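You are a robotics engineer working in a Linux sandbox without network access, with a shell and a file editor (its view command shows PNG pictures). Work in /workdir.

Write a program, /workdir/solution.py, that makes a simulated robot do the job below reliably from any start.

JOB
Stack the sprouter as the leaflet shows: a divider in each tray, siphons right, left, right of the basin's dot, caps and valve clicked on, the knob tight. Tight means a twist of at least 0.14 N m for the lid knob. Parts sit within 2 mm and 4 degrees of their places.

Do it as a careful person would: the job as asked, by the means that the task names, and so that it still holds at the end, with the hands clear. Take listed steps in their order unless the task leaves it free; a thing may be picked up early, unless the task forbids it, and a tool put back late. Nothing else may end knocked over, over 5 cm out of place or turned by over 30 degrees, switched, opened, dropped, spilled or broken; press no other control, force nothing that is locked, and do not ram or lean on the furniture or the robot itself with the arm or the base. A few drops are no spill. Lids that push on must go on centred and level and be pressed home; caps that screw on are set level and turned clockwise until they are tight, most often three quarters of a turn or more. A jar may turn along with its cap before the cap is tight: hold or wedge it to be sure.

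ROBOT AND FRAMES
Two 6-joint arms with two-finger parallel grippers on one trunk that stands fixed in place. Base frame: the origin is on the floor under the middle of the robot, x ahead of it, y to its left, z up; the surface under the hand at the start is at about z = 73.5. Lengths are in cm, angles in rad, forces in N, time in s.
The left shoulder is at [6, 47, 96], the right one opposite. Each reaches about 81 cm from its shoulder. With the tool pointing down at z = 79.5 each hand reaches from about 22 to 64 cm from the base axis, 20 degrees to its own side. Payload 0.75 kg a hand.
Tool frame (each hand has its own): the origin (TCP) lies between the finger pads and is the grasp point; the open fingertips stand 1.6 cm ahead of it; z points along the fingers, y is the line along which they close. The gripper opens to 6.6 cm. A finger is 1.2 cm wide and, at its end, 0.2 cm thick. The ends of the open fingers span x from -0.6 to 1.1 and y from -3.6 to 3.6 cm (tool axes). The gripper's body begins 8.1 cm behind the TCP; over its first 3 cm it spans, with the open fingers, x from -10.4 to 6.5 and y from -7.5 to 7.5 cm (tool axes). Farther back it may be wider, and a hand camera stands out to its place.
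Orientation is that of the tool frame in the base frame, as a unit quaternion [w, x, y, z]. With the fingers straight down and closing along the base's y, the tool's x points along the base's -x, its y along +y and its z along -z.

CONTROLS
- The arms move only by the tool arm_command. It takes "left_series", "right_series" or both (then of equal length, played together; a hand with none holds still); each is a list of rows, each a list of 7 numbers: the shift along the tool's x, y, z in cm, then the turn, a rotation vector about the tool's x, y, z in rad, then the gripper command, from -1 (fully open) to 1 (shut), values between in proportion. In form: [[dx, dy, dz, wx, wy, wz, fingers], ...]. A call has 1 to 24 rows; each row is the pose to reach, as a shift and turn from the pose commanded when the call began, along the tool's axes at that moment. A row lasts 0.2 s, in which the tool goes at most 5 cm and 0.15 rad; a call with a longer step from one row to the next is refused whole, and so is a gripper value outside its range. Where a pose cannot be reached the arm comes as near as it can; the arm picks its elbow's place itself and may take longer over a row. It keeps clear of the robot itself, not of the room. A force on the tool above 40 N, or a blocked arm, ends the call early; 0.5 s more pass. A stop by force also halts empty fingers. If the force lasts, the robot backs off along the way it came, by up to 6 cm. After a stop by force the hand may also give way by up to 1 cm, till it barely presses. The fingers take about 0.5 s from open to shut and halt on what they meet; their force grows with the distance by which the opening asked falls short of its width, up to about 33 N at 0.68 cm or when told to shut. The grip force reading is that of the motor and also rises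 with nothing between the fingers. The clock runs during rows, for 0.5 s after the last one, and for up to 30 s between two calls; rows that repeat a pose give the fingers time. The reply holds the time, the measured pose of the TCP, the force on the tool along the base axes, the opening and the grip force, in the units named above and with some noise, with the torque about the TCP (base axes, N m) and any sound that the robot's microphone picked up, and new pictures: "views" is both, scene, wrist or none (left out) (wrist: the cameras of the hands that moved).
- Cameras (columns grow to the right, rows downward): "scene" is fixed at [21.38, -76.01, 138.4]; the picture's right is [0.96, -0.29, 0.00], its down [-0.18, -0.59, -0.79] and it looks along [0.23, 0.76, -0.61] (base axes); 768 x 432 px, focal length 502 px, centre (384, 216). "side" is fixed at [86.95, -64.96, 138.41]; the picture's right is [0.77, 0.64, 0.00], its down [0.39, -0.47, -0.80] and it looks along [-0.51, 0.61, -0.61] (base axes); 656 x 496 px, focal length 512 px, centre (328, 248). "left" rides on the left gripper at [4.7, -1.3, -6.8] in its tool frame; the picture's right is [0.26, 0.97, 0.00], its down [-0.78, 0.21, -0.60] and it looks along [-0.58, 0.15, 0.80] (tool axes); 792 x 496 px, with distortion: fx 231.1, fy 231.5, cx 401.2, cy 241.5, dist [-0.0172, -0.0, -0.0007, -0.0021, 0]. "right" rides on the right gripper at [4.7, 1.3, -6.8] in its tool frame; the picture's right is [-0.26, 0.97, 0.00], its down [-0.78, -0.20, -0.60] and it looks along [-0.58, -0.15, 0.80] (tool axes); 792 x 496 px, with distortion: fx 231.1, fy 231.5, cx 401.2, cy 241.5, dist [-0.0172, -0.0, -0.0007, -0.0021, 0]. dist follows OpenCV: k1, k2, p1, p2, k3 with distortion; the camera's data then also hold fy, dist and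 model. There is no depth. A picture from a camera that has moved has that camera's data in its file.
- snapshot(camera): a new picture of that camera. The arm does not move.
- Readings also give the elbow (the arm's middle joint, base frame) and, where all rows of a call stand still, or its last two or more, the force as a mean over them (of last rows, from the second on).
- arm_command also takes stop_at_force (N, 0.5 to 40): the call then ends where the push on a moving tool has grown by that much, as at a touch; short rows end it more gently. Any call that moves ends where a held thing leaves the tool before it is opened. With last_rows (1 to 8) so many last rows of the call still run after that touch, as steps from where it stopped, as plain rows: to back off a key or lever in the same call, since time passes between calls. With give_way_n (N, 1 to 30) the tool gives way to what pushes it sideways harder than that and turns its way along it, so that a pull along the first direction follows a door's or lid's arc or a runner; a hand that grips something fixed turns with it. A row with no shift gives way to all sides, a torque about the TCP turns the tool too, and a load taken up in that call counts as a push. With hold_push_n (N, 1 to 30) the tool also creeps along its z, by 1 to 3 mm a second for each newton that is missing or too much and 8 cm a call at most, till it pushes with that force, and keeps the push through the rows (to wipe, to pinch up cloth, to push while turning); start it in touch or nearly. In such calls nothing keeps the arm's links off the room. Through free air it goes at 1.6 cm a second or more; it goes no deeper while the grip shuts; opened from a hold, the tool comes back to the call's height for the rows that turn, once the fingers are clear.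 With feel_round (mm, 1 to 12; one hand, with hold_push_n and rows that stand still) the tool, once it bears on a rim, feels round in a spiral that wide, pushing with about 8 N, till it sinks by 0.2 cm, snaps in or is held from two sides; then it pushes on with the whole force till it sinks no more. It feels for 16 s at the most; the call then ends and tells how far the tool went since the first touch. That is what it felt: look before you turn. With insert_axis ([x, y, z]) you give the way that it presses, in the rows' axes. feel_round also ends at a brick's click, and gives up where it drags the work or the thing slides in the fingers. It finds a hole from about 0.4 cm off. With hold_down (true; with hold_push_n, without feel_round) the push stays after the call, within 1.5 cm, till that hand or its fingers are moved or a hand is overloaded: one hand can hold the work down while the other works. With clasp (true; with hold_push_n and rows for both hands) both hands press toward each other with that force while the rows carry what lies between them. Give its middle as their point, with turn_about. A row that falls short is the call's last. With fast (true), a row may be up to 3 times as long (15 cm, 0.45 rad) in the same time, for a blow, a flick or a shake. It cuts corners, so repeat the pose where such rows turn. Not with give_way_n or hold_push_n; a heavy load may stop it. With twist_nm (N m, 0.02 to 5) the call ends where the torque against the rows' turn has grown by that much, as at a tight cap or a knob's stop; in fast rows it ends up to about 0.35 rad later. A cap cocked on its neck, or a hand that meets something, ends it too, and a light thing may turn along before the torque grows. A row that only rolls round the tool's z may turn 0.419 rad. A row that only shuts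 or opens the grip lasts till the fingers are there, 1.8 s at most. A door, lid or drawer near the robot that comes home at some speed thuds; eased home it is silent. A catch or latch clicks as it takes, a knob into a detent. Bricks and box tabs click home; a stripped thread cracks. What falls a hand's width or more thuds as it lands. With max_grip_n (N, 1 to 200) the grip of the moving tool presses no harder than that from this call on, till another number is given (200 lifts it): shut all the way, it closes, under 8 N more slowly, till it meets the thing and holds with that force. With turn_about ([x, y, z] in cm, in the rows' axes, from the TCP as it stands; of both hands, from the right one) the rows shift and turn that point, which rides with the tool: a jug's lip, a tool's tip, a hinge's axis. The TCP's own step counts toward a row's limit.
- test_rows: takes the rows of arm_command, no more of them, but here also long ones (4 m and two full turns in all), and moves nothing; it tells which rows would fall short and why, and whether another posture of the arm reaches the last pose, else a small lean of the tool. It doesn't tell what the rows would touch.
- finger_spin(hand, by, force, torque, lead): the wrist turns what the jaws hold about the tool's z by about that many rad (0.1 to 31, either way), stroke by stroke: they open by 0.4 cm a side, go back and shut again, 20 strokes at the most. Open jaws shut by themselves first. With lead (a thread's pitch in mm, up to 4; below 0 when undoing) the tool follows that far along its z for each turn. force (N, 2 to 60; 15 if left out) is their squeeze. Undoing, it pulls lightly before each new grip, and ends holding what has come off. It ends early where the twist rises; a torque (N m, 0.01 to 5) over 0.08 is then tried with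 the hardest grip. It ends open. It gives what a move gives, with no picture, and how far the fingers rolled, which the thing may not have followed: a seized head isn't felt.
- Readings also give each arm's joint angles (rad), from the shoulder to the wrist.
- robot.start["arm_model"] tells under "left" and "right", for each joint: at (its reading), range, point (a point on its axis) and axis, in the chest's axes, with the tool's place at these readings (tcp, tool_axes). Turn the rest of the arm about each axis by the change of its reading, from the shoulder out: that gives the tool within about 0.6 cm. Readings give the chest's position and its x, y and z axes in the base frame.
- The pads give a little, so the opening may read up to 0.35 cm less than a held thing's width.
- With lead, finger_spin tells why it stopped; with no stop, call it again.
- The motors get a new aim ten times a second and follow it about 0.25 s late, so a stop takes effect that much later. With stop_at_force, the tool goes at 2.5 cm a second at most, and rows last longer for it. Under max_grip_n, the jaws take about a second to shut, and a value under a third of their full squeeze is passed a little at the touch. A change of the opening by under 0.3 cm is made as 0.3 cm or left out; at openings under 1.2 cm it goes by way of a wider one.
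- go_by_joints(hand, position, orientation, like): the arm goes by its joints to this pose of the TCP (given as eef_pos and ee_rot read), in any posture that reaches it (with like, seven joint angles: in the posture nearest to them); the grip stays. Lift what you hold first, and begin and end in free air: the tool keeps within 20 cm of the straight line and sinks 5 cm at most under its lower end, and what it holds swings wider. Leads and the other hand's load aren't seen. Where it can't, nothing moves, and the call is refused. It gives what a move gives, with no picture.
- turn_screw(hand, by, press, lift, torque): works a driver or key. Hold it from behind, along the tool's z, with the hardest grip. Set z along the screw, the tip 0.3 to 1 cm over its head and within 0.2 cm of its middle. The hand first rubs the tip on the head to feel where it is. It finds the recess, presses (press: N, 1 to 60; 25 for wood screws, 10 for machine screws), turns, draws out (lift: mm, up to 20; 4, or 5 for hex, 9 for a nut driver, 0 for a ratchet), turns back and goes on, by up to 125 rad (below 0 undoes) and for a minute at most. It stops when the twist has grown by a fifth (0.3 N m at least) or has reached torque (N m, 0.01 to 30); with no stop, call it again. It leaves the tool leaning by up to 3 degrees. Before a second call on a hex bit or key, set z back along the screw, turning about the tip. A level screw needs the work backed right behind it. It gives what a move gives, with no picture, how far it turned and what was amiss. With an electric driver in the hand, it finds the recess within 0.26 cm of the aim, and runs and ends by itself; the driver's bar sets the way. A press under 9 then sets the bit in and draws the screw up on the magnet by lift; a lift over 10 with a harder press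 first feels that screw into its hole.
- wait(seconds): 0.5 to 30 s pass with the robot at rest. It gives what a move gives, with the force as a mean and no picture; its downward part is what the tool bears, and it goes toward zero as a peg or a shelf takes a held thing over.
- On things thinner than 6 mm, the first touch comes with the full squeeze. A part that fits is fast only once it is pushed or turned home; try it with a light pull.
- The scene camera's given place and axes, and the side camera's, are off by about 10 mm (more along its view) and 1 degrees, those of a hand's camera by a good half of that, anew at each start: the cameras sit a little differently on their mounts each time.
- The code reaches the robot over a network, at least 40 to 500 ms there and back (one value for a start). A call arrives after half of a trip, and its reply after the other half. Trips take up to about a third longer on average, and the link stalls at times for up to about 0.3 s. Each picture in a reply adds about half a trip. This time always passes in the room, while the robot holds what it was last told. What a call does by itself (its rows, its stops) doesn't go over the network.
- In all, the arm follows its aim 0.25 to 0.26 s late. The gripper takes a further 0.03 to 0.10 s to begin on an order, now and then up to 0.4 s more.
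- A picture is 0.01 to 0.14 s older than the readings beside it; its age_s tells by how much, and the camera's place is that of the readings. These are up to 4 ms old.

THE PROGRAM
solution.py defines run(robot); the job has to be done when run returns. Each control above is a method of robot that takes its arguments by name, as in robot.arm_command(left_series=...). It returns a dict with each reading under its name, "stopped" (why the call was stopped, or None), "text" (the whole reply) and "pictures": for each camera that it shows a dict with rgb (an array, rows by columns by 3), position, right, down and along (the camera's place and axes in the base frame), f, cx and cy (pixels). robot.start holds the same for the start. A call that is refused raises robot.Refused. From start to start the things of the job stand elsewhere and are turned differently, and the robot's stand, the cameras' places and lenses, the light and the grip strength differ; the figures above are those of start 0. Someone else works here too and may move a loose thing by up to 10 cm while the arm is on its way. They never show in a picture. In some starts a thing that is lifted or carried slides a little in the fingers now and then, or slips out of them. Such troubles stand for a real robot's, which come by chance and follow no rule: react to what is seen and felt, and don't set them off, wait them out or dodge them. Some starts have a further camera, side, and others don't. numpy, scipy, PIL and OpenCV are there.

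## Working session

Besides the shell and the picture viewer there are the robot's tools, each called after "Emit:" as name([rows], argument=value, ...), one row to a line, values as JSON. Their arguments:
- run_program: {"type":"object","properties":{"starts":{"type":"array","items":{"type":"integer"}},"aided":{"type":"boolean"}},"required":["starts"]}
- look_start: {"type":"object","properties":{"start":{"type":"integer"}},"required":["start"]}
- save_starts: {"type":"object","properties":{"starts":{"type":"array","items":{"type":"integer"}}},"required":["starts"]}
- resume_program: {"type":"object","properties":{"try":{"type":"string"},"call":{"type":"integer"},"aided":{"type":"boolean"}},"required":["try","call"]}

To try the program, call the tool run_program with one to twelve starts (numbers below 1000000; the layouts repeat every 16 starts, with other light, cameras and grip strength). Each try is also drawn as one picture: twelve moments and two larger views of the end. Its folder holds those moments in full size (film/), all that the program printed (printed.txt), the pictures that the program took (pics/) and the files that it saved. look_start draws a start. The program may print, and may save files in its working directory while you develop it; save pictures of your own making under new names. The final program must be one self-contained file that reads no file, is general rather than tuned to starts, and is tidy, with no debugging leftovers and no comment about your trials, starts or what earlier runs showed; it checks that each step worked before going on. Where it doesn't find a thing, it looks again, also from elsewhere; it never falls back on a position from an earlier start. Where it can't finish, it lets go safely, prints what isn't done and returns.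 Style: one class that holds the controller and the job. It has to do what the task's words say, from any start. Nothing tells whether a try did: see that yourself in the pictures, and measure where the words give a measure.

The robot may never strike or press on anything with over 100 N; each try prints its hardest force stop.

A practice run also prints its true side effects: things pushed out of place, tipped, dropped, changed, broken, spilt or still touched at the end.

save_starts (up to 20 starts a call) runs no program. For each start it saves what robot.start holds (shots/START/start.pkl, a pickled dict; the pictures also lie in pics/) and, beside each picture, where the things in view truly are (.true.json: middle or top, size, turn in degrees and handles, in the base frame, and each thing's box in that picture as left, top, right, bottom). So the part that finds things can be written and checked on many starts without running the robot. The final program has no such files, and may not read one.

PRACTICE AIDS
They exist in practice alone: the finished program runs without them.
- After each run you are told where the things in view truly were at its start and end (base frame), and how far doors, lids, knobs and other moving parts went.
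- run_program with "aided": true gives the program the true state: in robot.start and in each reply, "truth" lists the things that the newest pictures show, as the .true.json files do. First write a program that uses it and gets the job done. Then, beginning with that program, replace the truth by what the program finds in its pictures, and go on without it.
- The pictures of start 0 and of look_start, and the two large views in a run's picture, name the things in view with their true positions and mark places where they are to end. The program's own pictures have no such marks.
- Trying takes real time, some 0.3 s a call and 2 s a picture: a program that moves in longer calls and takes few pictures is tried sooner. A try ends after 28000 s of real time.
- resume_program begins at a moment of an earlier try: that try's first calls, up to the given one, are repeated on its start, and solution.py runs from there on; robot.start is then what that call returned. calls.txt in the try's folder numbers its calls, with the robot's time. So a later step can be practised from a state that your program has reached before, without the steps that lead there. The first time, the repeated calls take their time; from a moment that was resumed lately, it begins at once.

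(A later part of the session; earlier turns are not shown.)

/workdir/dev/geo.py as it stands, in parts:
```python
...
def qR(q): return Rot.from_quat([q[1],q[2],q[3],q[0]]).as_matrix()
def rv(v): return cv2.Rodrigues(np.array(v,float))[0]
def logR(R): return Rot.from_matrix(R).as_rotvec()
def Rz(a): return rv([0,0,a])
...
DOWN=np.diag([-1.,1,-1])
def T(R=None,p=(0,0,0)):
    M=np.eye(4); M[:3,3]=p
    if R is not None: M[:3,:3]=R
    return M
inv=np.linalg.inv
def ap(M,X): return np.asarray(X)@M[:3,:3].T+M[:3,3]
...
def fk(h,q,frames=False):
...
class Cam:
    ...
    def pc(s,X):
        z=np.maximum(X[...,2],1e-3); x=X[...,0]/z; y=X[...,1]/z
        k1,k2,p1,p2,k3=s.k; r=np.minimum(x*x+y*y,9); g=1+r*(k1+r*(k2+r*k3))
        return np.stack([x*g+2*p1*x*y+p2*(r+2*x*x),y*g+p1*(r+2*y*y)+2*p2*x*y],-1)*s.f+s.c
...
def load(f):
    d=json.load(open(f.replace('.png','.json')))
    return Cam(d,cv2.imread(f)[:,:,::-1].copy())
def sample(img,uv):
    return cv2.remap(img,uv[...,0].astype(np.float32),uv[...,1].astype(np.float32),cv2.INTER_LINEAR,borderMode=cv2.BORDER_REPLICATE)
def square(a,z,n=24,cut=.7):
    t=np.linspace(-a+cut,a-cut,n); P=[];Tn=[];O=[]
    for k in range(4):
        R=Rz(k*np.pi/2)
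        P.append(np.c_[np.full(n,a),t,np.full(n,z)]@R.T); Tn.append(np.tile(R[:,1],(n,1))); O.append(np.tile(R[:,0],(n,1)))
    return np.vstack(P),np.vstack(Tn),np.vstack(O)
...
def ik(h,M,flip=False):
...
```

```bash
cd /workdir; cat > dev/t2.py <<'E'
import sys,glob; sys.path.insert(0,'dev')
from geo import *
from scipy.optimize import least_squares
L=pickle.load(open('runs/004_start12/log.pkl','rb'))
fs=sorted(glob.glob('runs/004_start12/pics/*_left.png'))[1:]
print(len(L),len(fs))
trays=[T(Rz(-88*d2r),[40.1,25.9,78.1]),T(Rz(-88*d2r),[55.1,26.5,78.1]),T(Rz(126*d2r),[39.3,44.2,78.1])]
Pp,Tn,O=square(5.8,0)
def cat(Ws):
    return np.vstack([ap(W,Pp) for W in Ws]),np.vstack([Tn@W[:3,:3].T for W in Ws]),np.vstack([O@W[:3,:3].T for W in Ws])
def refine(cam,C,Ws,Ls=(8,4,2,2)):
    g=cv2.GaussianBlur(cam.rgb.astype(np.float32).min(2),(0,0),.6)
    Pp,Tn,O=cat(Ws)
    for L in Ls:
        X=ap(C,Pp); uv=cam.pc(X); t=cam.pc(ap(C,Pp+.01*Tn))-uv; t/=np.linalg.norm(t,axis=1)[:,None]
        n=np.c_[-t[:,1],t[:,0]]; o=cam.pc(ap(C,Pp+.01*O))-uv; n*=np.sign((n*o).sum(1))[:,None]
        s=np.arange(-L,L+.01,.1); pr=sample(g,uv[:,None]+n[:,None]*(s[None,:,None]-.7))-sample(g,uv[:,None]+n[:,None]*(s[None,:,None]+.7))
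        pr=cv2.GaussianBlur(pr,(0,1),4) if 0 else cv2.blur(pr,(9,1))
        i=pr.argmax(1); w=(pr.max(1)>10)&(sample(g,(uv+4*n)[None])[0]>25)&(uv[:,1]>3)&(uv[:,1]<492)&(uv[:,0]>3)&(uv[:,0]<788)&(X[:,2]>2)
        q=uv+n*s[i][:,None]
        f=lambda x:((cam.pc(ap(C@T(rv(x[:3]),x[3:]),Pp))-q)*n).sum(1)[w]
        r=least_squares(f,np.zeros(6),loss='cauchy',f_scale=.1*L+.1); C=C@T(rv(r.x[:3]),r.x[3:])
    return C,np.median(np.abs(r.fun)),w.sum()
def coarse(cam,Ws):
    g=cv2.GaussianBlur(cam.rgb.astype(np.float32).min(2),(0,0),1.)
    g=cv2.GaussianBlur(np.maximum(g-cv2.morphologyEx(g,cv2.MORPH_OPEN,np.ones((11,11))),0),(0,0),2.)
    Pp,Tn,O=cat(Ws); Pp=Pp-.15*O
    rng=np.random.default_rng(0); best=[]
    mu=np.zeros(6); sd=np.array([.05,.05,.05,.5,.5,.5])
    X=ap(inv(cam.M),Pp[::2])-[0,0,-14]
    for it in range(8):
        x=mu+sd*rng.normal(size=(1500,6)); R=Rot.from_rotvec(x[:,:3]).as_matrix()
        Y=np.einsum('kij,nj->kni',R,X)+x[:,None,3:]+[0,0,-14]
        sc=cv2.remap(g,*cam.pc(Y).astype(np.float32).transpose(2,0,1),cv2.INTER_LINEAR).sum(1)
        e=x[np.argsort(-sc)[:30]]; mu=e.mean(0); sd=e.std(0)*1.1
    x=e[0]
    return T(None,[0,0,-14])@T(rv(x[:3]),x[3:])@T(None,[0,0,14])@inv(cam.M)
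if __name__=='__main__':
  out=[]; C=None
  for (tag,st,p),f in zip(L,fs):
    cam=load(f)
    Ws=trays if tag[0]=='pose' else trays[:2]
    if C is None or tag[0]=='pose': C=coarse(cam,Ws)
    C,e,n=refine(cam,C,Ws)
    M=T(qR(st['left_ee_rot']),st['left_eef_pos']); X=inv(M)@cam.M
    Mt=inv(C)@inv(X)
    out.append((tag,st,cam.M,inv(C),e,n))
    if tag=='start': M0=M; Mt0=Mt; X0=X; cam0=cam.M
    Mr=cam.M@inv(X0); Mt=inv(C)@inv(X0)
    if tag[0]!='pose':
        a=inv(M0)@Mr; b=inv(Mt0)@Mt
        print(str(tag).ljust(20),round(e,2),'read',np.round(a[:3,3]*10,1),np.round(logR(a[:3,:3])/d2r,2),'true',np.round(b[:3,3]*10,1),np.round(logR(b[:3,:3])/d2r,2), st['left_force'])
    else:
        print(round(e,2),n,np.round(st['left_joint angles'],2),'err',np.round(Mt[:3,3]-Mr[:3,3],2),np.round(logR(Mt[:3,:3]@Mr[:3,:3].T)/d2r,1),'cmd err',np.round(Mr[:3,3]-tag[1][:3,3],2),np.round(logR(Mr[:3,:3]@tag[1][:3,:3].T)/d2r,1))
  pickle.dump(out,open('dev/t2.pkl','wb'))
E
python3 dev/t2.py
```

```text
123 123
start                0.19 read [-0.  0.  0.] [ 0.  0. -0.] true [-0. -0.  0.] [ 0. -0. -0.] [1.8, -1.0, 2.8]
('step', 0, 0.1)     0.19 read [ 0.1 -0.   0.5] [ 0.04  0.02 -0.02] true [ 0.3 -0.1  0.6] [ 0.02  0.03 -0.01] [1.7, -0.6, 2.6]
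('step', 0, 0.1)     0.17 read [1.9 1.4 3. ] [-0.16  0.24 -0.03] true [2.  1.3 3.1] [-0.11  0.25 -0.02] [4.0, -1.3, 2.8]
('step', 0, 0.1)     0.19 read [3.1 0.9 4. ] [-0.18  0.32 -0.06] true [3.5 1.  4.3] [-0.07  0.34 -0.04] [4.1, -2.3, 0.6]
('step', 0, 0.1)     0.19 read [3.6 1.  4.6] [-0.22  0.37 -0.05] true [3.9 1.1 4.8] [-0.05  0.4  -0.03] [3.8, -1.8, 0.8]
('step', 0, -0.1)    0.19 read [3.9 0.7 4.9] [-0.24  0.39 -0.06] true [4.1 1.1 5. ] [-0.09  0.43 -0.04] [4.1, -1.8, 0.9]
('step', 0, -0.1)    0.2 read [3.9 0.7 5. ] [-0.25  0.4  -0.05] true [4.2 1.1 5.1] [-0.13  0.42 -0.03] [-1.8, 0.1, 0.4]
('step', 0, -0.1)    0.19 read [3.8 0.6 5. ] [-0.25  0.39 -0.05] true [4.1 1.2 5. ] [-0.06  0.43 -0.03] [-4.4, 1.5, 0.0]
('step', 0, -0.1)    0.19 read [3.7 0.6 5. ] [-0.24  0.37 -0.05] true [3.9 1.  5. ] [-0.09  0.4  -0.03] [-5.0, 2.4, 0.5]
('step', 0, -0.1)    0.2 read [ 2.5 -0.   5. ] [-0.24  0.38 -0.04] true [3.1 0.6 5. ] [-0.06  0.39 -0.01] [-6.8, 3.6, -0.3]
('step', 0, -0.1)    0.19 read [ 2.3 -0.1  5. ] [-0.24  0.37 -0.04] true [2.8 0.4 5. ] [-0.08  0.39 -0.02] [-6.4, 2.6, -1.4]
('step', 0, 0.1)     0.18 read [ 1.1 -0.5  4. ] [-0.25  0.36 -0.04] true [ 1.6 -0.4  4. ] [-0.18  0.38 -0.03] [-6.8, 3.7, -0.5]
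('step', 0, 0.1)     0.2 read [ 0.9 -0.5  3.9] [-0.24  0.34 -0.03] true [ 1.5 -0.5  3.9] [-0.19  0.32 -0.03] [-4.4, 1.8, -0.2]
('step', 1, 0.1)     0.15 read [ 0.9 -0.6  3.8] [-0.24  0.33 -0.03] true [ 1.3 -0.5  3.9] [-0.15  0.32 -0.03] [0.3, -1.5, 1.0]
('step', 1, 0.1)     0.19 read [ 0.4 -0.2  4.1] [-0.19  0.25 -0.05] true [ 0.9 -0.1  4.1] [-0.05  0.24 -0.02] [1.5, -1.5, 1.3]
('step', 1, 0.1)     0.2 read [0.3 0.4 4.2] [-0.2   0.28 -0.07] true [0.7 0.3 4.4] [-0.14  0.27 -0.06] [1.5, -0.1, 1.2]
('step', 1, 0.1)     0.2 read [0.1 0.8 4.4] [-0.18  0.24 -0.09] true [0.4 0.7 4.6] [-0.09  0.23 -0.06] [3.0, -1.9, 1.8]
('step', 1, -0.1)    0.2 read [0.3 0.9 4.7] [-0.2   0.27 -0.09] true [0.6 0.9 4.8] [-0.08  0.24 -0.06] [3.0, -0.9, 1.9]
('step', 1, -0.1)    0.19 read [0.5 0.9 4.8] [-0.21  0.29 -0.1 ] true [0.7 1.  5. ] [-0.11  0.27 -0.07] [0.6, 0.2, -0.3]
('step', 1, -0.1)    0.19 read [0.5 1.  4.9] [-0.22  0.31 -0.1 ] true [0.8 1.  5.1] [-0.12  0.28 -0.07] [-1.3, -0.9, 0.3]
('step', 1, -0.1)    0.19 read [0.6 0.8 4.9] [-0.22  0.31 -0.07] true [0.9 0.7 5.1] [-0.16  0.3  -0.04] [-2.8, 2.1, 0.4]
('step', 1, -0.1)    0.2 read [ 1.4 -1.1  5.1] [-0.23  0.3  -0.  ] true [ 1.7 -1.   5. ] [-0.15  0.3   0.02] [-4.2, 2.2, -0.3]
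('step', 1, -0.1)    0.19 read [ 2.2 -1.6  5.1] [-0.31  0.47 -0.02] true [ 2.6 -1.4  5. ] [-0.22  0.45 -0.01] [-7.6, 3.3, -0.8]
('step', 1, 0.1)     0.2 read [ 1.9 -1.8  4.9] [-0.3   0.44 -0.01] true [ 2.4 -1.6  4.8] [-0.21  0.44 -0.  ] [-3.5, 1.1, -0.3]
('step', 1, 0.1)     0.19 read [ 1.9 -1.8  4.9] [-0.3   0.43 -0.01] true [ 2.3 -1.6  4.8] [-0.18  0.44 -0.  ] [-0.8, 0.4, 1.7]
('step', 2, 0.1)     0.19 read [ 1.5 -2.   4.6] [-0.2   0.24  0.  ] true [ 1.7 -1.9  5. ] [-0.07  0.23  0.01] [0.4, -1.1, 1.9]
('step', 2, 0.1)     0.19 read [ 1.5 -2.   4.8] [-0.22  0.26  0.  ] true [ 1.7 -1.9  5.1] [-0.12  0.28 -0.  ] [-0.3, 0.3, 1.4]
('step', 2, 0.1)     0.19 read [ 1.2 -2.1  4.9] [-0.17  0.16  0.  ] true [ 1.5 -2.   5.3] [-0.03  0.15  0.01] [0.9, -0.4, 0.8]
('step', 2, 0.1)     0.19 read [ 1.1 -2.   5.4] [-0.16  0.17 -0.  ] true [ 1.6 -2.   5.5] [-0.08  0.17 -0.  ] [1.4, -0.6, 2.5]
('step', 2, -0.1)    0.2 read [ 1.1 -2.   5.6] [-0.17  0.18 -0.01] true [ 1.6 -2.   5.6] [-0.12  0.19 -0.02] [-2.1, 0.5, 0.6]
('step', 2, -0.1)    0.2 read [ 1.  -2.   5.7] [-0.18  0.19 -0.01] true [ 1.6 -1.9  5.7] [-0.09  0.21 -0.02] [-2.6, 0.4, 0.7]
('step', 2, -0.1)    0.18 read [ 1.  -2.   5.7] [-0.18  0.2  -0.02] true [ 1.5 -1.9  5.7] [-0.09  0.24 -0.02] [-3.1, 0.8, -0.2]
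('step', 2, -0.1)    0.19 read [ 2.4 -1.4  5.5] [-0.37  0.56 -0.03] true [ 2.6 -1.1  5.8] [-0.28  0.53 -0.01] [-6.4, 1.9, -0.7]
('step', 2, -0.1)    0.2 read [ 2.1 -1.4  5.4] [-0.36  0.53 -0.03] true [ 2.4 -1.1  5.5] [-0.18  0.52 -0.01] [-3.4, 1.0, -1.3]
('step', 2, -0.1)    0.2 read [ 2.2 -1.4  5.2] [-0.38  0.56 -0.03] true [ 2.4 -1.   5.5] [-0.19  0.55 -0.01] [-2.1, 1.0, -0.1]
('step', 2, 0.1)     0.2 read [ 2.1 -1.4  5.1] [-0.38  0.55 -0.03] true [ 2.4 -1.   5.3] [-0.2   0.54 -0.02] [-0.5, 0.8, 0.7]
('step', 2, 0.1)     0.19 read [ 2.1 -1.4  5.1] [-0.37  0.54 -0.03] true [ 2.2 -1.1  5.3] [-0.23  0.55 -0.03] [-0.8, 0.2, -0.9]
('step', 3, 0.01)    0.12 read [ 0.5 -0.6  5.3] [-0.03  0.41 -0.06] true [ 0.9 -0.6  5.3] [ 0.09  0.46 -0.05] [0.6, 0.2, 0.0]
('step', 3, 0.01)    0.2 read [ 0.3 -0.6  5.3] [ 0.59  0.71 -0.06] true [ 0.8 -0.3  5.3] [ 0.66  0.75 -0.07] [-0.1, 0.3, 0.1]
('step', 3, 0.01)    0.19 read [-0.7 -1.9  6.8] [1.3  0.38 0.05] true [-0.1 -1.7  6.8] [1.4  0.41 0.03] [4.9, -2.4, 1.2]
('step', 3, 0.01)    0.2 read [ 0.1 -0.7  8.6] [1.59 0.48 0.03] true [ 0.5 -0.9  8.8] [1.64 0.53 0.  ] [5.1, -2.4, -0.1]
('step', 3, -0.01)   0.2 read [ 0.8 -0.8  8.8] [1.51 0.66 0.03] true [ 1.2 -0.7  8.8] [ 1.5   0.73 -0.02] [1.6, -1.4, -1.6]
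('step', 3, -0.01)   0.2 read [1.8 1.1 8.6] [ 0.82  0.94 -0.01] true [2.4 1.2 8.8] [ 0.82  0.99 -0.02] [-3.6, 2.2, 0.5]
('step', 3, -0.01)   0.18 read [2.  0.7 7.3] [ 0.4   0.91 -0.1 ] true [2.5 0.9 7.7] [ 0.4   0.94 -0.1 ] [-6.3, 2.6, -2.2]
('step', 3, -0.01)   0.19 read [ 1.4 -0.5  4.6] [-0.29  0.71 -0.15] true [ 1.8 -0.2  4.5] [-0.16  0.74 -0.14] [-7.0, 3.2, -1.1]
('step', 3, -0.01)   0.19 read [ 0.9 -0.5  4.6] [-0.72  0.44 -0.15] true [ 1.3 -0.1  4.8] [-0.58  0.41 -0.13] [-6.0, 2.6, 0.4]
('step', 3, -0.01)   0.18 read [ 0.6 -0.1  4.5] [-1.22  0.24 -0.12] true [1.2 0.  4.8] [-1.13  0.23 -0.09] [-5.4, 2.2, -0.5]
('step', 3, 0.01)    0.19 read [ 0.5 -0.1  4.3] [-1.22  0.23 -0.12] true [ 1.1 -0.1  4.7] [-1.15  0.21 -0.08] [-2.3, 0.8, 0.3]
('step', 3, 0.01)    0.2 read [ 0.9 -2.   4.7] [-0.49  0.37 -0.1 ] true [ 1.3 -1.8  4.8] [-0.37  0.37 -0.05] [2.7, -1.2, 1.7]
('step', 4, 0.01)    0.19 read [ 0.8 -1.4  4.8] [-0.11  0.61 -0.09] true [ 1.2 -1.4  5. ] [-0.04  0.6  -0.08] [1.1, -0.4, 0.6]
('step', 4, 0.01)    0.16 read [ 2.7 -1.1  4.8] [-0.25  1.19 -0.08] true [ 3.2 -0.7  5. ] [-0.21  1.19 -0.09] [-6.3, 2.8, -0.1]
('step', 4, 0.01)    0.19 read [ 3.5 -0.4  4.9] [-0.44  1.86 -0.08] true [4.2 0.1 5.4] [-0.38  1.83 -0.08] [-6.7, 2.7, -0.7]
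('step', 4, 0.01)    0.19 read [ 3.  -1.2  5.1] [-0.5   2.51 -0.02] true [ 3.7 -0.4  5.5] [-0.48  2.49 -0.04] [-7.1, 3.7, -0.2]
('step', 4, -0.01)   0.18 read [ 0.8 -1.9  5. ] [-0.21  1.94  0.01] true [ 1.5 -1.8  5.5] [-0.29  1.91 -0.02] [0.3, -1.0, 0.4]
('step', 4, -0.01)   0.19 read [-0.2 -1.1  5.9] [-0.34  1.6   0.07] true [ 0.3 -0.8  6.1] [-0.33  1.59  0.05] [4.7, -1.5, 0.6]
('step', 4, -0.01)   0.18 read [-0.   0.   9.2] [-0.4   1.25 -0.  ] true [0.7 0.2 9.5] [-0.34  1.24  0.02] [6.5, -3.1, 0.4]
('step', 4, -0.01)   0.18 read [ 1.1  0.5 11. ] [-0.41  1.3  -0.01] true [ 1.7  0.7 11.2] [-0.35  1.32  0.02] [8.5, -3.7, -0.4]
('step', 4, -0.01)   0.19 read [ 0.6  0.4 12.8] [-0.45  0.66 -0.05] true [ 1.4  0.6 12.6] [-0.32  0.68 -0.02] [8.7, -4.7, -2.1]
('step', 4, -0.01)   0.19 read [ 1.  -0.3 13.1] [-0.51  0.12 -0.07] true [ 1.7 -0.1 12.9] [-0.36  0.12 -0.05] [8.9, -4.0, -2.1]
('step', 4, 0.01)    0.2 read [ 1.2 -0.2 12.9] [-0.52  0.11 -0.07] true [ 1.8 -0.  12.7] [-0.34  0.12 -0.06] [4.8, -2.5, -1.3]
('step', 4, 0.01)    0.19 read [ 4.4  0.4 11.6] [-0.74  1.19 -0.08] true [ 5.2  0.9 11.5] [-0.57  1.19 -0.04] [-2.9, 2.3, -2.7]
('step', 5, 0.01)    0.2 read [ 4.4  0.5 11. ] [-0.79  1.25  0.34] true [ 5.3  0.9 11. ] [-0.65  1.25  0.39] [-3.5, 1.3, -2.0]
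('step', 5, 0.01)    0.19 read [ 3.9 -0.3 10.5] [-0.61  1.14  1.21] true [ 4.8  0.1 10.7] [-0.51  1.12  1.2 ] [-3.5, 1.7, -1.7]
('step', 5, 0.01)    0.18 read [ 3.9 -0.2 10.3] [-0.58  1.11  1.56] true [ 4.5 -0.1 10.3] [-0.49  1.08  1.58] [-3.1, 1.3, -1.3]
('step', 5, 0.01)    0.19 read [ 3.2 -0.7  9.8] [-0.54  1.    2.32] true [ 4.  -0.2  9.9] [-0.38  1.    2.34] [-4.7, 2.9, -1.1]
('step', 5, -0.01)   0.2 read [ 2.9 -0.7  9.5] [-0.53  0.96  2.  ] true [ 3.7 -0.4  9.6] [-0.37  0.94  2.03] [-3.4, 1.4, -1.3]
('step', 5, -0.01)   0.19 read [ 2.5 -1.1  9.2] [-0.44  0.81  1.37] true [ 3.1 -0.6  9.4] [-0.31  0.8   1.41] [3.3, -0.5, 0.1]
('step', 5, -0.01)   0.19 read [ 2.7 -0.7  9.3] [-0.52  0.91  0.97] true [ 3.4 -0.5  9.4] [-0.4   0.87  0.99] [-3.0, 0.8, -0.7]
('step', 5, -0.01)   0.2 read [ 2.4 -0.7  9. ] [-0.48  0.84  0.11] true [ 3.2 -0.6  9.3] [-0.38  0.81  0.13] [2.4, -0.6, -0.4]
('step', 5, -0.01)   0.19 read [ 1.9 -1.1  8.9] [-0.37  0.64 -0.22] true [ 2.5 -0.9  9.2] [-0.28  0.64 -0.2 ] [4.3, -1.1, 0.2]
('step', 5, -0.01)   0.18 read [ 3.1 -0.4  9. ] [-0.55  1.01 -0.92] true [ 3.7 -0.1  9.1] [-0.45  0.98 -0.88] [-3.2, 1.9, -1.1]
('step', 5, 0.01)    0.19 read [ 2.6 -0.5  8.7] [-0.49  0.88 -0.56] true [ 3.2 -0.4  8.9] [-0.35  0.87 -0.54] [2.2, -0.3, -1.5]
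('step', 5, 0.01)    0.19 read [ 2.3 -0.8  8.7] [-0.42  0.76 -0.23] true [ 2.9 -0.6  8.9] [-0.31  0.75 -0.21] [1.9, -1.8, 0.7]
0.19 197 [0.56 0.39 0.   1.51 0.13 1.39 1.12] err [ 0.17 -0.19 -1.05] [ 0.  -2.4  2.1] cmd err [ 0.38  0.3  -0.37] [ 0.3 -0.4 -0.5]
0.11 220 [ 0.67  0.95  0.    0.73 -0.12  1.92  2.47] err [-0.12  0.03 -0.96] [-0.2 -3.4  1.7] cmd err [-0.29  0.28  0.81] [-0.8 -0.1  0.3]
0.12 201 [0.45 0.34 0.   1.81 0.21 0.95 2.25] err [ 0.24 -0.25 -0.8 ] [-0.1 -2.   2.1] cmd err [-0.09 -0.1  -0.4 ] [ 0.4  0.5 -0.1]
0.21 213 [0.4  0.44 0.   1.48 0.17 0.98 1.33] err [ 0.54 -0.39 -0.62] [-0.3 -1.6  2.2] cmd err [-0.51  0.27  0.57] [-0.5 -0.6 -0. ]
0.12 198 [ 0.79  0.3   0.    1.73 -0.25  1.33  0.  ] err [ 0.17 -0.74 -0.98] [-0.9 -2.9  1.4] cmd err [ 0.38 -0.15 -0.52] [0.3 0.2 0.2]
0.19 186 [ 0.83  0.49  0.    1.37 -0.16  1.51  1.51] err [ 0.34 -0.42 -0.82] [-1.2 -2.5  1.7] cmd err [0.04 0.04 0.05] [ 0.3 -0.   0.1]
0.1 115 [ 0.44  0.76  0.    0.97 -0.12  1.54 -1.16] err [ 0.03 -0.43 -0.88] [ 0.2 -2.9  1.9] cmd err [-0.28 -0.24 -0.17] [ 0.1  0.  -0.1]
0.2 198 [ 0.71  0.61  0.    1.35 -0.16  1.64 -0.06] err [-0.03 -0.44 -1.1 ] [-0.  -3.2  1.4] cmd err [-0.   -0.06 -1.06] [ 0.4  0.3 -0.6]
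0.2 234 [0.36 0.23 0.   1.96 0.45 0.86 1.34] err [ 0.36 -0.3  -0.86] [ 0.6 -1.5  2.3] cmd err [-0.12  0.09  0.52] [-0.3 -0.2 -0.1]
0.11 117 [ 0.45  0.8   0.    0.92 -0.05  1.59 -0.28] err [ 0.3  -0.48 -0.83] [ 0.5 -1.9  1.8] cmd err [-0.07 -0.2   0.02] [ 0.1  0.1 -0.4]
0.12 125 [ 0.36  0.4   0.    1.78 -0.    0.59 -1.61] err [ 0.21 -0.75 -0.47] [-0.6 -2.1  1.6] cmd err [-0.21 -0.05 -0.72] [ 0.2  0.3 -0.1]
0.2 216 [ 0.59  0.59  0.    1.16 -0.12  1.39  0.96] err [ 0.47 -0.54 -0.78] [-0.4 -2.6  2. ] cmd err [ 0.05 -0.17  0.04] [-0.3  0.  -0.2]
0.2 248 [-0.05  0.02  0.    2.28  0.79  1.04 -1.13] err [ 0.01 -0.51 -0.97] [2.6 0.  2.4] cmd err [-0.2   0.04  0.47] [-0.1 -0.2  0.1]
0.19 248 [0.32 0.55 0.   1.29 0.34 1.77 0.04] err [-0.18 -0.56 -1.22] [ 2.  -1.9  2.4] cmd err [-0.36 -0.06 -0.02] [-0.1 -0.3 -0.1]
0.23 199 [ 0.53  0.36  0.    1.55 -0.09  0.89  1.84] err [ 0.74  0.05 -0.39] [-2.1 -1.3  1.8] cmd err [-0.02  0.19  0.08] [-0.1 -0.2  0.2]
0.19 133 [ 0.64  0.51  0.    1.3  -0.45  1.39 -0.95] err [ 0.99 -0.56 -0.83] [-1.3 -1.2  0.9] cmd err [ 0.04 -0.18  0.46] [-0.6 -0.8  0.6]
0.19 164 [ 0.61  0.83  0.    0.97 -0.46  1.53 -1.47] err [-0.   -0.39 -0.84] [-0.4 -3.6  0.7] cmd err [-0.57 -0.11 -0.52] [ 0.5  0.5 -0.8]
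0.26 225 [ 0.49  0.68  0.    1.08 -0.13  1.25  2.6 ] err [ 0.31  0.03 -0.68] [-1.1 -2.4  2.1] cmd err [-0.14  0.17  0.06] [ 0.  -0.2 -0.1]
0.2 240 [ 0.39 -0.18  0.    2.42  0.49  0.6  -0.24] err [ 0.5  -0.59 -0.5 ] [ 0.3 -1.3  2.3] cmd err [-0.2   0.32  0.26] [-0.2 -0.5 -0.4]
0.19 206 [ 0.85  0.21  0.    1.84 -0.24  1.08  1.46] err [ 0.4  -0.75 -0.68] [-1.6 -2.   1.4] cmd err [ 0.11  0.11 -0.01] [ 0.1  0.1 -0. ]
0.19 250 [ 0.95  0.21  0.    1.88 -0.34  1.11  1.17] err [ 0.36 -0.89 -0.76] [-1.8 -2.   1.2] cmd err [ 0.26 -0.41 -0.09] [-0.2  0.3  0.4]
0.11 141 [ 0.15  0.5   0.    1.59  0.51  1.   -1.17] err [ 0.16 -0.58 -0.67] [ 1.9 -0.9  2.4] cmd err [-0.21 -0.21  0.13] [-0.4  0.3  0.3]
0.11 155 [ 0.34  0.66  0.    1.03 -0.01  1.54 -1.32] err [ 0.03 -0.51 -0.94] [ 0.7 -2.6  2.2] cmd err [-0.27 -0.17 -0.02] [ 0.   0.2 -0.1]
0.39 227 [ 0.51  0.82  0.    0.75 -0.02  1.7   0.77] err [ 0.37 -0.12 -1.12] [ 0.2 -2.5  2.6] cmd err [ 0.02 -0.03 -0.09] [ 0.   0.1 -0.2]
0.18 214 [0.66 0.88 0.   0.82 0.   1.95 1.21] err [-0.05 -0.24 -1.2 ] [ 0.5 -3.1  1.9] cmd err [ 0.29 -0.26  0.36] [-0.6 -1.1 -0.3]
0.1 107 [ 0.44  0.63  0.    1.3  -0.14  1.16 -1.52] err [ 0.05 -0.58 -0.72] [-0.1 -2.9  1.6] cmd err [-0.31 -0.29 -0.16] [-0.2  0.  -0.2]
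0.09 95 [ 0.61  0.7   0.    1.15 -0.32  1.42  0.08] err [ 0.32 -0.57 -0.84] [-0.5 -3.1  1.1] cmd err [ 0.13 -0.05  0.53] [-0.1 -0.5 -0.2]
0.19 182 [0.52 0.28 0.   1.87 0.16 0.92 1.32] err [ 0.37 -0.47 -0.78] [-0.2 -2.   2. ] cmd err [ 0.08 -0.23 -0.36] [ 0.2  0.5 -0.2]
0.22 212 [0.41 0.57 0.   1.15 0.13 1.28 1.6 ] err [ 0.55 -0.14 -0.84] [-0.5 -1.5  2.5] cmd err [-0.15  0.63  0.55] [-0.8 -0.7  0.3]
0.2 199 [ 0.39  0.33  0.    1.55  0.1   1.52 -1.02] err [-0.04 -0.7  -0.92] [ 1.8 -2.5  2.1] cmd err [-0.06  0.1   0.43] [-0.4 -0.2  0.4]
0.11 128 [ 0.4   0.3   0.    1.78 -0.09  0.73 -1.13] err [ 0.28 -0.85 -0.48] [-0.5 -2.2  1.5] cmd err [-0.29 -0.18  0.99] [-0.4 -0.6 -0.5]
0.2 244 [ 0.72  0.36  0.    1.73 -0.24  1.06  2.64] err [ 0.3  -0.39 -0.66] [-1.7 -2.3  1.3] cmd err [-0.27  0.17  0.08] [-0.3 -0.4 -0.2]
0.16 115 [ 0.29  0.68  0.    1.07  0.19  1.53 -0.52] err [ 0.24 -0.52 -0.84] [ 1.3 -1.3  2.1] cmd err [ 0.01 -0.11 -0.15] [0.1 0.4 0.2]
0.19 197 [ 0.68  0.58  0.    1.3  -0.02  1.58  1.13] err [ 0.18 -0.42 -1.04] [ 0.  -2.7  1.7] cmd err [-0.08  0.07  0.15] [ 0.3 -0.1 -0.1]
0.3 206 [0.39 0.74 0.   0.88 0.16 1.51 1.46] err [ 0.41  0.26 -0.94] [-1.4 -1.5  2.8] cmd err [-0.05  0.16  0.94] [-0.4 -0.4  0.1]
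0.18 135 [ 0.33  0.92  0.    0.86  0.19  2.02 -1.46] err [-0.73 -0.44 -1.12] [ 2.2 -3.   2. ] cmd err [-0.01 -0.17  0.02] [-0.2 -0.7  0.1]
0.2 208 [0.48 0.48 0.   1.55 0.13 1.23 2.24] err [ 0.14 -0.19 -0.92] [ 0.1 -2.3  2.1] cmd err [-0.14  0.14  0.14] [-0.  -0.3 -0.2]
0.29 257 [ 0.93  0.87  0.    1.05 -0.56  1.96 -0.97] err [-0.16 -0.08 -0.98] [-1.2 -3.8 -0.3] cmd err [-0.02 -0.04  0.01] [-0.1 -0.4  0. ]
0.22 140 [ 0.73  0.17  0.    1.96 -0.3   1.08 -0.62] err [ 0.25 -0.79 -0.93] [-1.5 -2.6  1.2] cmd err [-0.46 -0.02 -0.39] [ 1.1  0.6 -0.6]
0.11 169 [ 0.47  0.27  0.    1.82 -0.    0.72  0.52] err [ 0.54 -0.85 -0.41] [-0.6 -1.9  1.8] cmd err [-0.28  0.33  0.47] [-0.6  0.1  0.3]
0.19 224 [ 0.31  0.9   0.    0.81  0.36  2.12 -0.13] err [-0.53 -0.64 -1.29] [ 2.5 -2.1  2.2] cmd err [ 0.27 -0.42  0.08] [ 0.3 -0.5  0. ]
0.11 147 [ 0.51  0.6   0.    1.21 -0.05  1.37  0.44] err [ 0.39 -0.63 -0.86] [ 0.3 -2.6  2.2] cmd err [ 0.03  0.02 -0.93] [-0.2  1.  -0.4]
0.18 261 [ 0.89  0.39  0.    1.59 -0.34  1.25  2.29] err [ 0.33 -0.47 -0.68] [-2.  -2.3  1.2] cmd err [-0.19  0.33  0.22] [ 0.3 -0.6  0.3]
0.2 188 [ 0.97  0.6   0.    1.58 -0.55  1.5  -0.05] err [ 0.1  -0.54 -1.07] [-1.7 -3.   0.2] cmd err [-0.04 -0.03 -0.06] [ 0.2  0.1 -0.1]
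0.19 167 [ 0.39  0.82  0.    0.74  0.08  1.81 -0.01] err [ 0.05 -0.65 -1.08] [ 1.4 -2.6  2.6] cmd err [-0.25 -0.04 -0.53] [ 0.7  0.6 -0.3]
0.2 217 [ 0.12 -0.13  0.    2.44  0.69  0.63 -2.  ] err [ 0.09 -0.32 -0.67] [ 1.3 -1.1  2.7] cmd err [-0.15 -0.27  0.46] [-0.1 -0.4  0. ]
0.19 113 [ 0.25  0.26  0.    1.96  0.57  0.6  -0.51] err [ 0.43 -0.6  -0.47] [ 1.  -1.2  2.6] cmd err [-0.06  0.22  0.09] [ 0.  -0.1 -0.2]
0.2 265 [ 0.72 -0.08  0.    2.26 -0.18  0.53  1.98] err [ 0.43 -0.83 -0.3 ] [-2.1 -1.2  1.1] cmd err [-0.16  0.08 -0.04] [ 0.3 -0.3  0.1]
0.1 89 [ 0.4   0.48  0.    1.57  0.    0.92 -0.51] err [ 0.37 -0.61 -0.49] [-0.4 -1.8  1.6] cmd err [ 0.03 -0.15  0.07] [-0.2 -0.2 -0.4]
0.19 200 [0.26 0.23 0.   1.84 0.5  1.2  0.43] err [ 0.2  -0.49 -1.02] [ 1.6 -1.2  2.4] cmd err [ 0.22  0.24 -0.55] [ 0.4  0.3 -0.3]
```

```bash
cd /workdir; cat > dev/base1.py <<'E'
import time
def Rq(R):
    x,y,z,w=Rot.from_matrix(R).as_quat(); return [float(w),float(x),float(y),float(z)]
class B:
    def __init__(s,robot):
        s.r=robot; s.last=robot.start; s.g={'left':-1,'right':-1}; s.log=[]
        s.c={h:s.pose(h) for h in s.g}
    def pose(s,h):
        return T(qR(s.last[h+'_ee_rot']),s.last[h+'_eef_pos'])
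    def rec(s,tag):
        s.log.append((tag,{k:v for k,v in s.last.items() if k not in('pictures','truth')},dict(s.c),{c:{k:v for k,v in p.items() if k!='rgb'} for c,p in s.last.get('pictures',{}).items()}))
    def jump(s,h,M):
        s.last=s.r.go_by_joints(hand=h,position=[float(x) for x in M[:3,3]],orientation=Rq(M[:3,:3]),like=[float(x) for x in ik(h,M)]); s.c[h]=M
    def play(s,h,Ms,**k):
        rows=[]
        for M in Ms:
            D=inv(s.c[h])@M; rows.append([float(x) for x in (*D[:3,3],*logR(D[:3,:3]),s.g[h])])
        s.last=s.r.arm_command(**{h+'_series':rows},**k); s.c[h]=Ms[-1]
        return s.last
    def line(s,A,Bm,step=4,ang=.13):
        d=Bm[:3,3]-A[:3,3]; w=logR(A[:3,:3].T@Bm[:3,:3])
        n=int(max(1,np.ceil(np.linalg.norm(d)/step),np.ceil(np.linalg.norm(w)/ang)))
        return [T(A[:3,:3]@rv(w*(i+1)/n),A[:3,3]+d*(i+1)/n) for i in range(n)]
    def go(s,h,M,hold=1,step=4,**k):
        Ms=s.line(s.c[h],M,step)+[M]*hold
        while len(Ms)>20: s.play(h,Ms[:20]); Ms=Ms[20:]
        return s.play(h,Ms,**k)
    def grip(s,h,g,n=3,**k):
        s.g[h]=g; return s.play(h,[s.c[h]]*n,**k)
    def snap(s,c):
        o=s.r.snapshot(camera=c); return Cam(o['pictures'][c])
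    def save(s): pickle.dump(s.log,open('log.pkl','wb'))
    def truth(s,name): return [t for t in s.r.start['truth'] if t['name']==name]
E
cat dev/geo.py dev/base1.py > solution.py; cat >> solution.py <<'E'
def run(robot):
    b=B(robot); t0=time.time()
    h='right'
    M=T(DOWN,[38,-8,88]); b.jump(h,M); print(b.last['text']); b.rec(('jump',))
    for i in range(4):
        b.last=robot.wait(seconds=1); b.rec(('wait',))
    q0=ik(h,M)
    for j in (0,1,3,4,5,6):
        st=.003 if j<4 else .005
        q=q0.copy()
        for sg in [1]*8+[0]*2+[-1]*14+[0]*2+[1]*6:
            q[j]+=sg*st
            b.play(h,[fk(h,q)]); b.rec(('step',j))
    print(time.time()-t0)
    b.save()
E
```

```text
(no output)
```

Emit:
run_program(starts=[12,5])

```text
start 12: the program ran to its end; ended at 206 s after 197 calls; force stops 0; side effects: none; picture: runs/005_start12/film.png
truly, at the start (base frame, cm): sprouter basin middle [48.5, 2.2, 75.5], turned -86.0 degrees; seed tray middle [40.1, 25.9, 76.3], turned -88.0 degrees; tray divider middle [52.3, -33.0, 75.6], turned -87.0 degrees; seed tray middle [39.3, 44.2, 76.3], turned 126.0 degrees; tray divider middle [52.5, -36.5, 75.6], turned -87.0 degrees; seed tray middle [55.1, 26.5, 76.3], turned -88.0 degrees; tray divider middle [52.7, -40.0, 75.6], turned -87.0 degrees; water tank middle [62.9, 42.0, 76.7], turned 163.0 degrees; sprouter lid middle [55.2, -22.4, 76.1], turned 82.0 degrees; siphon cap middle [40.5, -20.2, 75.5], turned -87.0 degrees; siphon cap middle [40.8, -25.2, 75.5], turned -87.0 degrees; siphon cap middle [41.1, -30.2, 75.5], turned -87.0 degrees; drip valve middle [27.4, -25.3, 74.5], turned -180.0 degrees; lid knob middle [38.1, -37.8, 75.9], turned 59.0 degrees; sprouter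 parts board middle [45.6, -29.9, 74.4], turned -87.0 degrees; sprouter parts board middle [47.3, 33.5, 74.0], turned -88.0 degrees
truly, at the end (base frame, cm): sprouter basin middle [48.5, 2.2, 75.5], turned -86.0 degrees; seed tray middle [40.1, 25.9, 76.3], turned -88.0 degrees; tray divider middle [52.3, -33.0, 75.6], turned -87.0 degrees; seed tray middle [39.3, 44.2, 76.3], turned 126.0 degrees; tray divider middle [52.5, -36.5, 75.6], turned -87.0 degrees; seed tray middle [55.1, 26.5, 76.3], turned -88.0 degrees; tray divider middle [52.7, -40.0, 75.6], turned -87.0 degrees; water tank middle [62.9, 42.0, 76.7], turned 163.0 degrees; sprouter lid middle [55.2, -22.4, 76.1], turned 82.0 degrees; siphon cap middle [40.5, -20.2, 75.5], turned -87.0 degrees; siphon cap middle [40.8, -25.2, 75.5], turned -87.0 degrees; siphon cap middle [41.1, -30.2, 75.5], turned -87.0 degrees; drip valve middle [27.4, -25.3, 74.5], turned -180.0 degrees; lid knob middle [38.1, -37.8, 75.9], turned 59.0 degrees; sprouter parts board middle [45.6, -29.9, 74.4], turned -87.0 degrees; sprouter parts board middle [47.3, 33.5, 74.0], turned -88.0 degrees
clock: 1.4
left_eef_pos: [34.61, 6.66, 102.6]
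left_ee_rot: [-0.005, 0.002, 1.0, 0.007]
left_force: [3.3, -5.0, 2.8]
left_moment: [0.11, 0.0, 0.0]
left_grip_width: 6.6
left_grasp_force: 0.0
left_joint angles: [0.953, 0.518, 0.0, 0.939, 0.002, 1.703, 0.949]
left_elbow: [17.61, 30.7, 119.09]
right_eef_pos: [37.55, -8.45, 87.3]
right_ee_rot: [-0.007, -0.002, 1.0, -0.011]
right_force: [-6.0, -5.8, -0.1]
right_moment: [-0.13, 0.1, 0.02]
right_grip_width: 6.6
right_grasp_force: 0.1
right_joint angles: [0.885, 0.607, 0.0, 1.302, -0.002, 1.258, 0.881]
right_elbow: [19.91, -30.0, 117.21]
chest position: [0.01, -0.0, 96.0]
chest axes: [[1.0, 0.0, 0.0], [0.0, 1.0, 0.0], [0.0, 0.0, 1.0]]
194.87628960609436

start 5: the program ran to its end; ended at 171 s after 197 calls; force stops 0; side effects: none; picture: runs/005_start5/film.png
truly, at the start (base frame, cm): sprouter basin middle [47.7, -7.5, 75.5], turned -89.0 degrees; seed tray middle [36.9, 19.9, 76.3], turned -94.0 degrees; tray divider middle [52.6, -40.0, 75.6], turned -87.0 degrees; seed tray middle [36.5, 42.9, 76.1], turned -17.0 degrees; tray divider middle [52.8, -43.5, 75.6], turned -87.0 degrees; seed tray middle [51.9, 18.8, 76.3], turned -94.0 degrees; tray divider middle [53.0, -47.0, 75.6], turned -87.0 degrees; water tank middle [56.8, 38.6, 76.8], turned -77.0 degrees; sprouter lid middle [51.9, -23.4, 76.1], turned -148.0 degrees; siphon cap middle [37.0, -26.2, 75.3], turned -145.0 degrees; siphon cap middle [40.1, -30.9, 75.3], turned 11.0 degrees; siphon cap middle [41.5, -37.0, 75.5], turned -87.0 degrees; drip valve middle [35.1, -29.8, 75.9], turned -87.0 degrees; lid knob middle [34.0, -43.8, 75.9], turned 47.0 degrees; sprouter parts board middle [46.0, -36.8, 74.4], turned -87.0 degrees; sprouter parts board middle [45.0, 26.6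, 74.0], turned -94.0 degrees
truly, at the end (base frame, cm): sprouter basin middle [47.7, -7.5, 75.5], turned -89.0 degrees; seed tray middle [36.9, 19.9, 76.3], turned -94.0 degrees; tray divider middle [52.6, -40.0, 75.6], turned -87.0 degrees; seed tray middle [36.5, 42.9, 76.1], turned -17.0 degrees; tray divider middle [52.8, -43.5, 75.6], turned -87.0 degrees; seed tray middle [51.9, 18.8, 76.3], turned -94.0 degrees; tray divider middle [53.0, -47.0, 75.6], turned -87.0 degrees; water tank middle [56.8, 38.6, 76.8], turned -77.0 degrees; sprouter lid middle [51.9, -23.4, 76.1], turned -148.0 degrees; siphon cap middle [37.0, -26.2, 75.3], turned -145.0 degrees; siphon cap middle [40.1, -30.9, 75.3], turned 11.0 degrees; siphon cap middle [41.5, -37.0, 75.5], turned -87.0 degrees; drip valve middle [35.1, -29.8, 75.9], turned -87.0 degrees; lid knob middle [34.0, -43.8, 75.9], turned 47.0 degrees; sprouter parts board middle [46.0, -36.8, 74.4], turned -87.0 degrees; sprouter leaflet middle [75.4, -4.5, 86.8], turned -95.0 degrees
clock: 1.6
left_eef_pos: [28.73, 0.8, 104.13]
left_ee_rot: [-0.006, 0.003, 1.0, 0.007]
left_force: [2.7, -3.3, 1.9]
left_moment: [0.16, 0.0, -0.04]
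left_grip_width: 6.6
left_grasp_force: 0.1
left_joint angles: [1.112, 0.651, 0.0, 0.656, 0.005, 1.854, 1.107]
left_elbow: [16.1, 26.51, 116.29]
right_eef_pos: [37.48, -8.37, 87.27]
right_ee_rot: [-0.009, -0.004, 1.0, -0.011]
right_force: [-5.0, -6.0, -0.7]
right_moment: [-0.13, 0.05, 0.05]
right_grip_width: 6.6
right_grasp_force: 0.1
right_joint angles: [0.887, 0.611, 0.0, 1.297, 0.0, 1.264, 0.88]
right_elbow: [20.0, -29.89, 117.1]
chest position: [0.0, 0.0, 96.01]
chest axes: [[1.0, 0.0, 0.0], [0.0, 1.0, 0.0], [0.0, 0.0, 1.0]]
172.36463856697083
```

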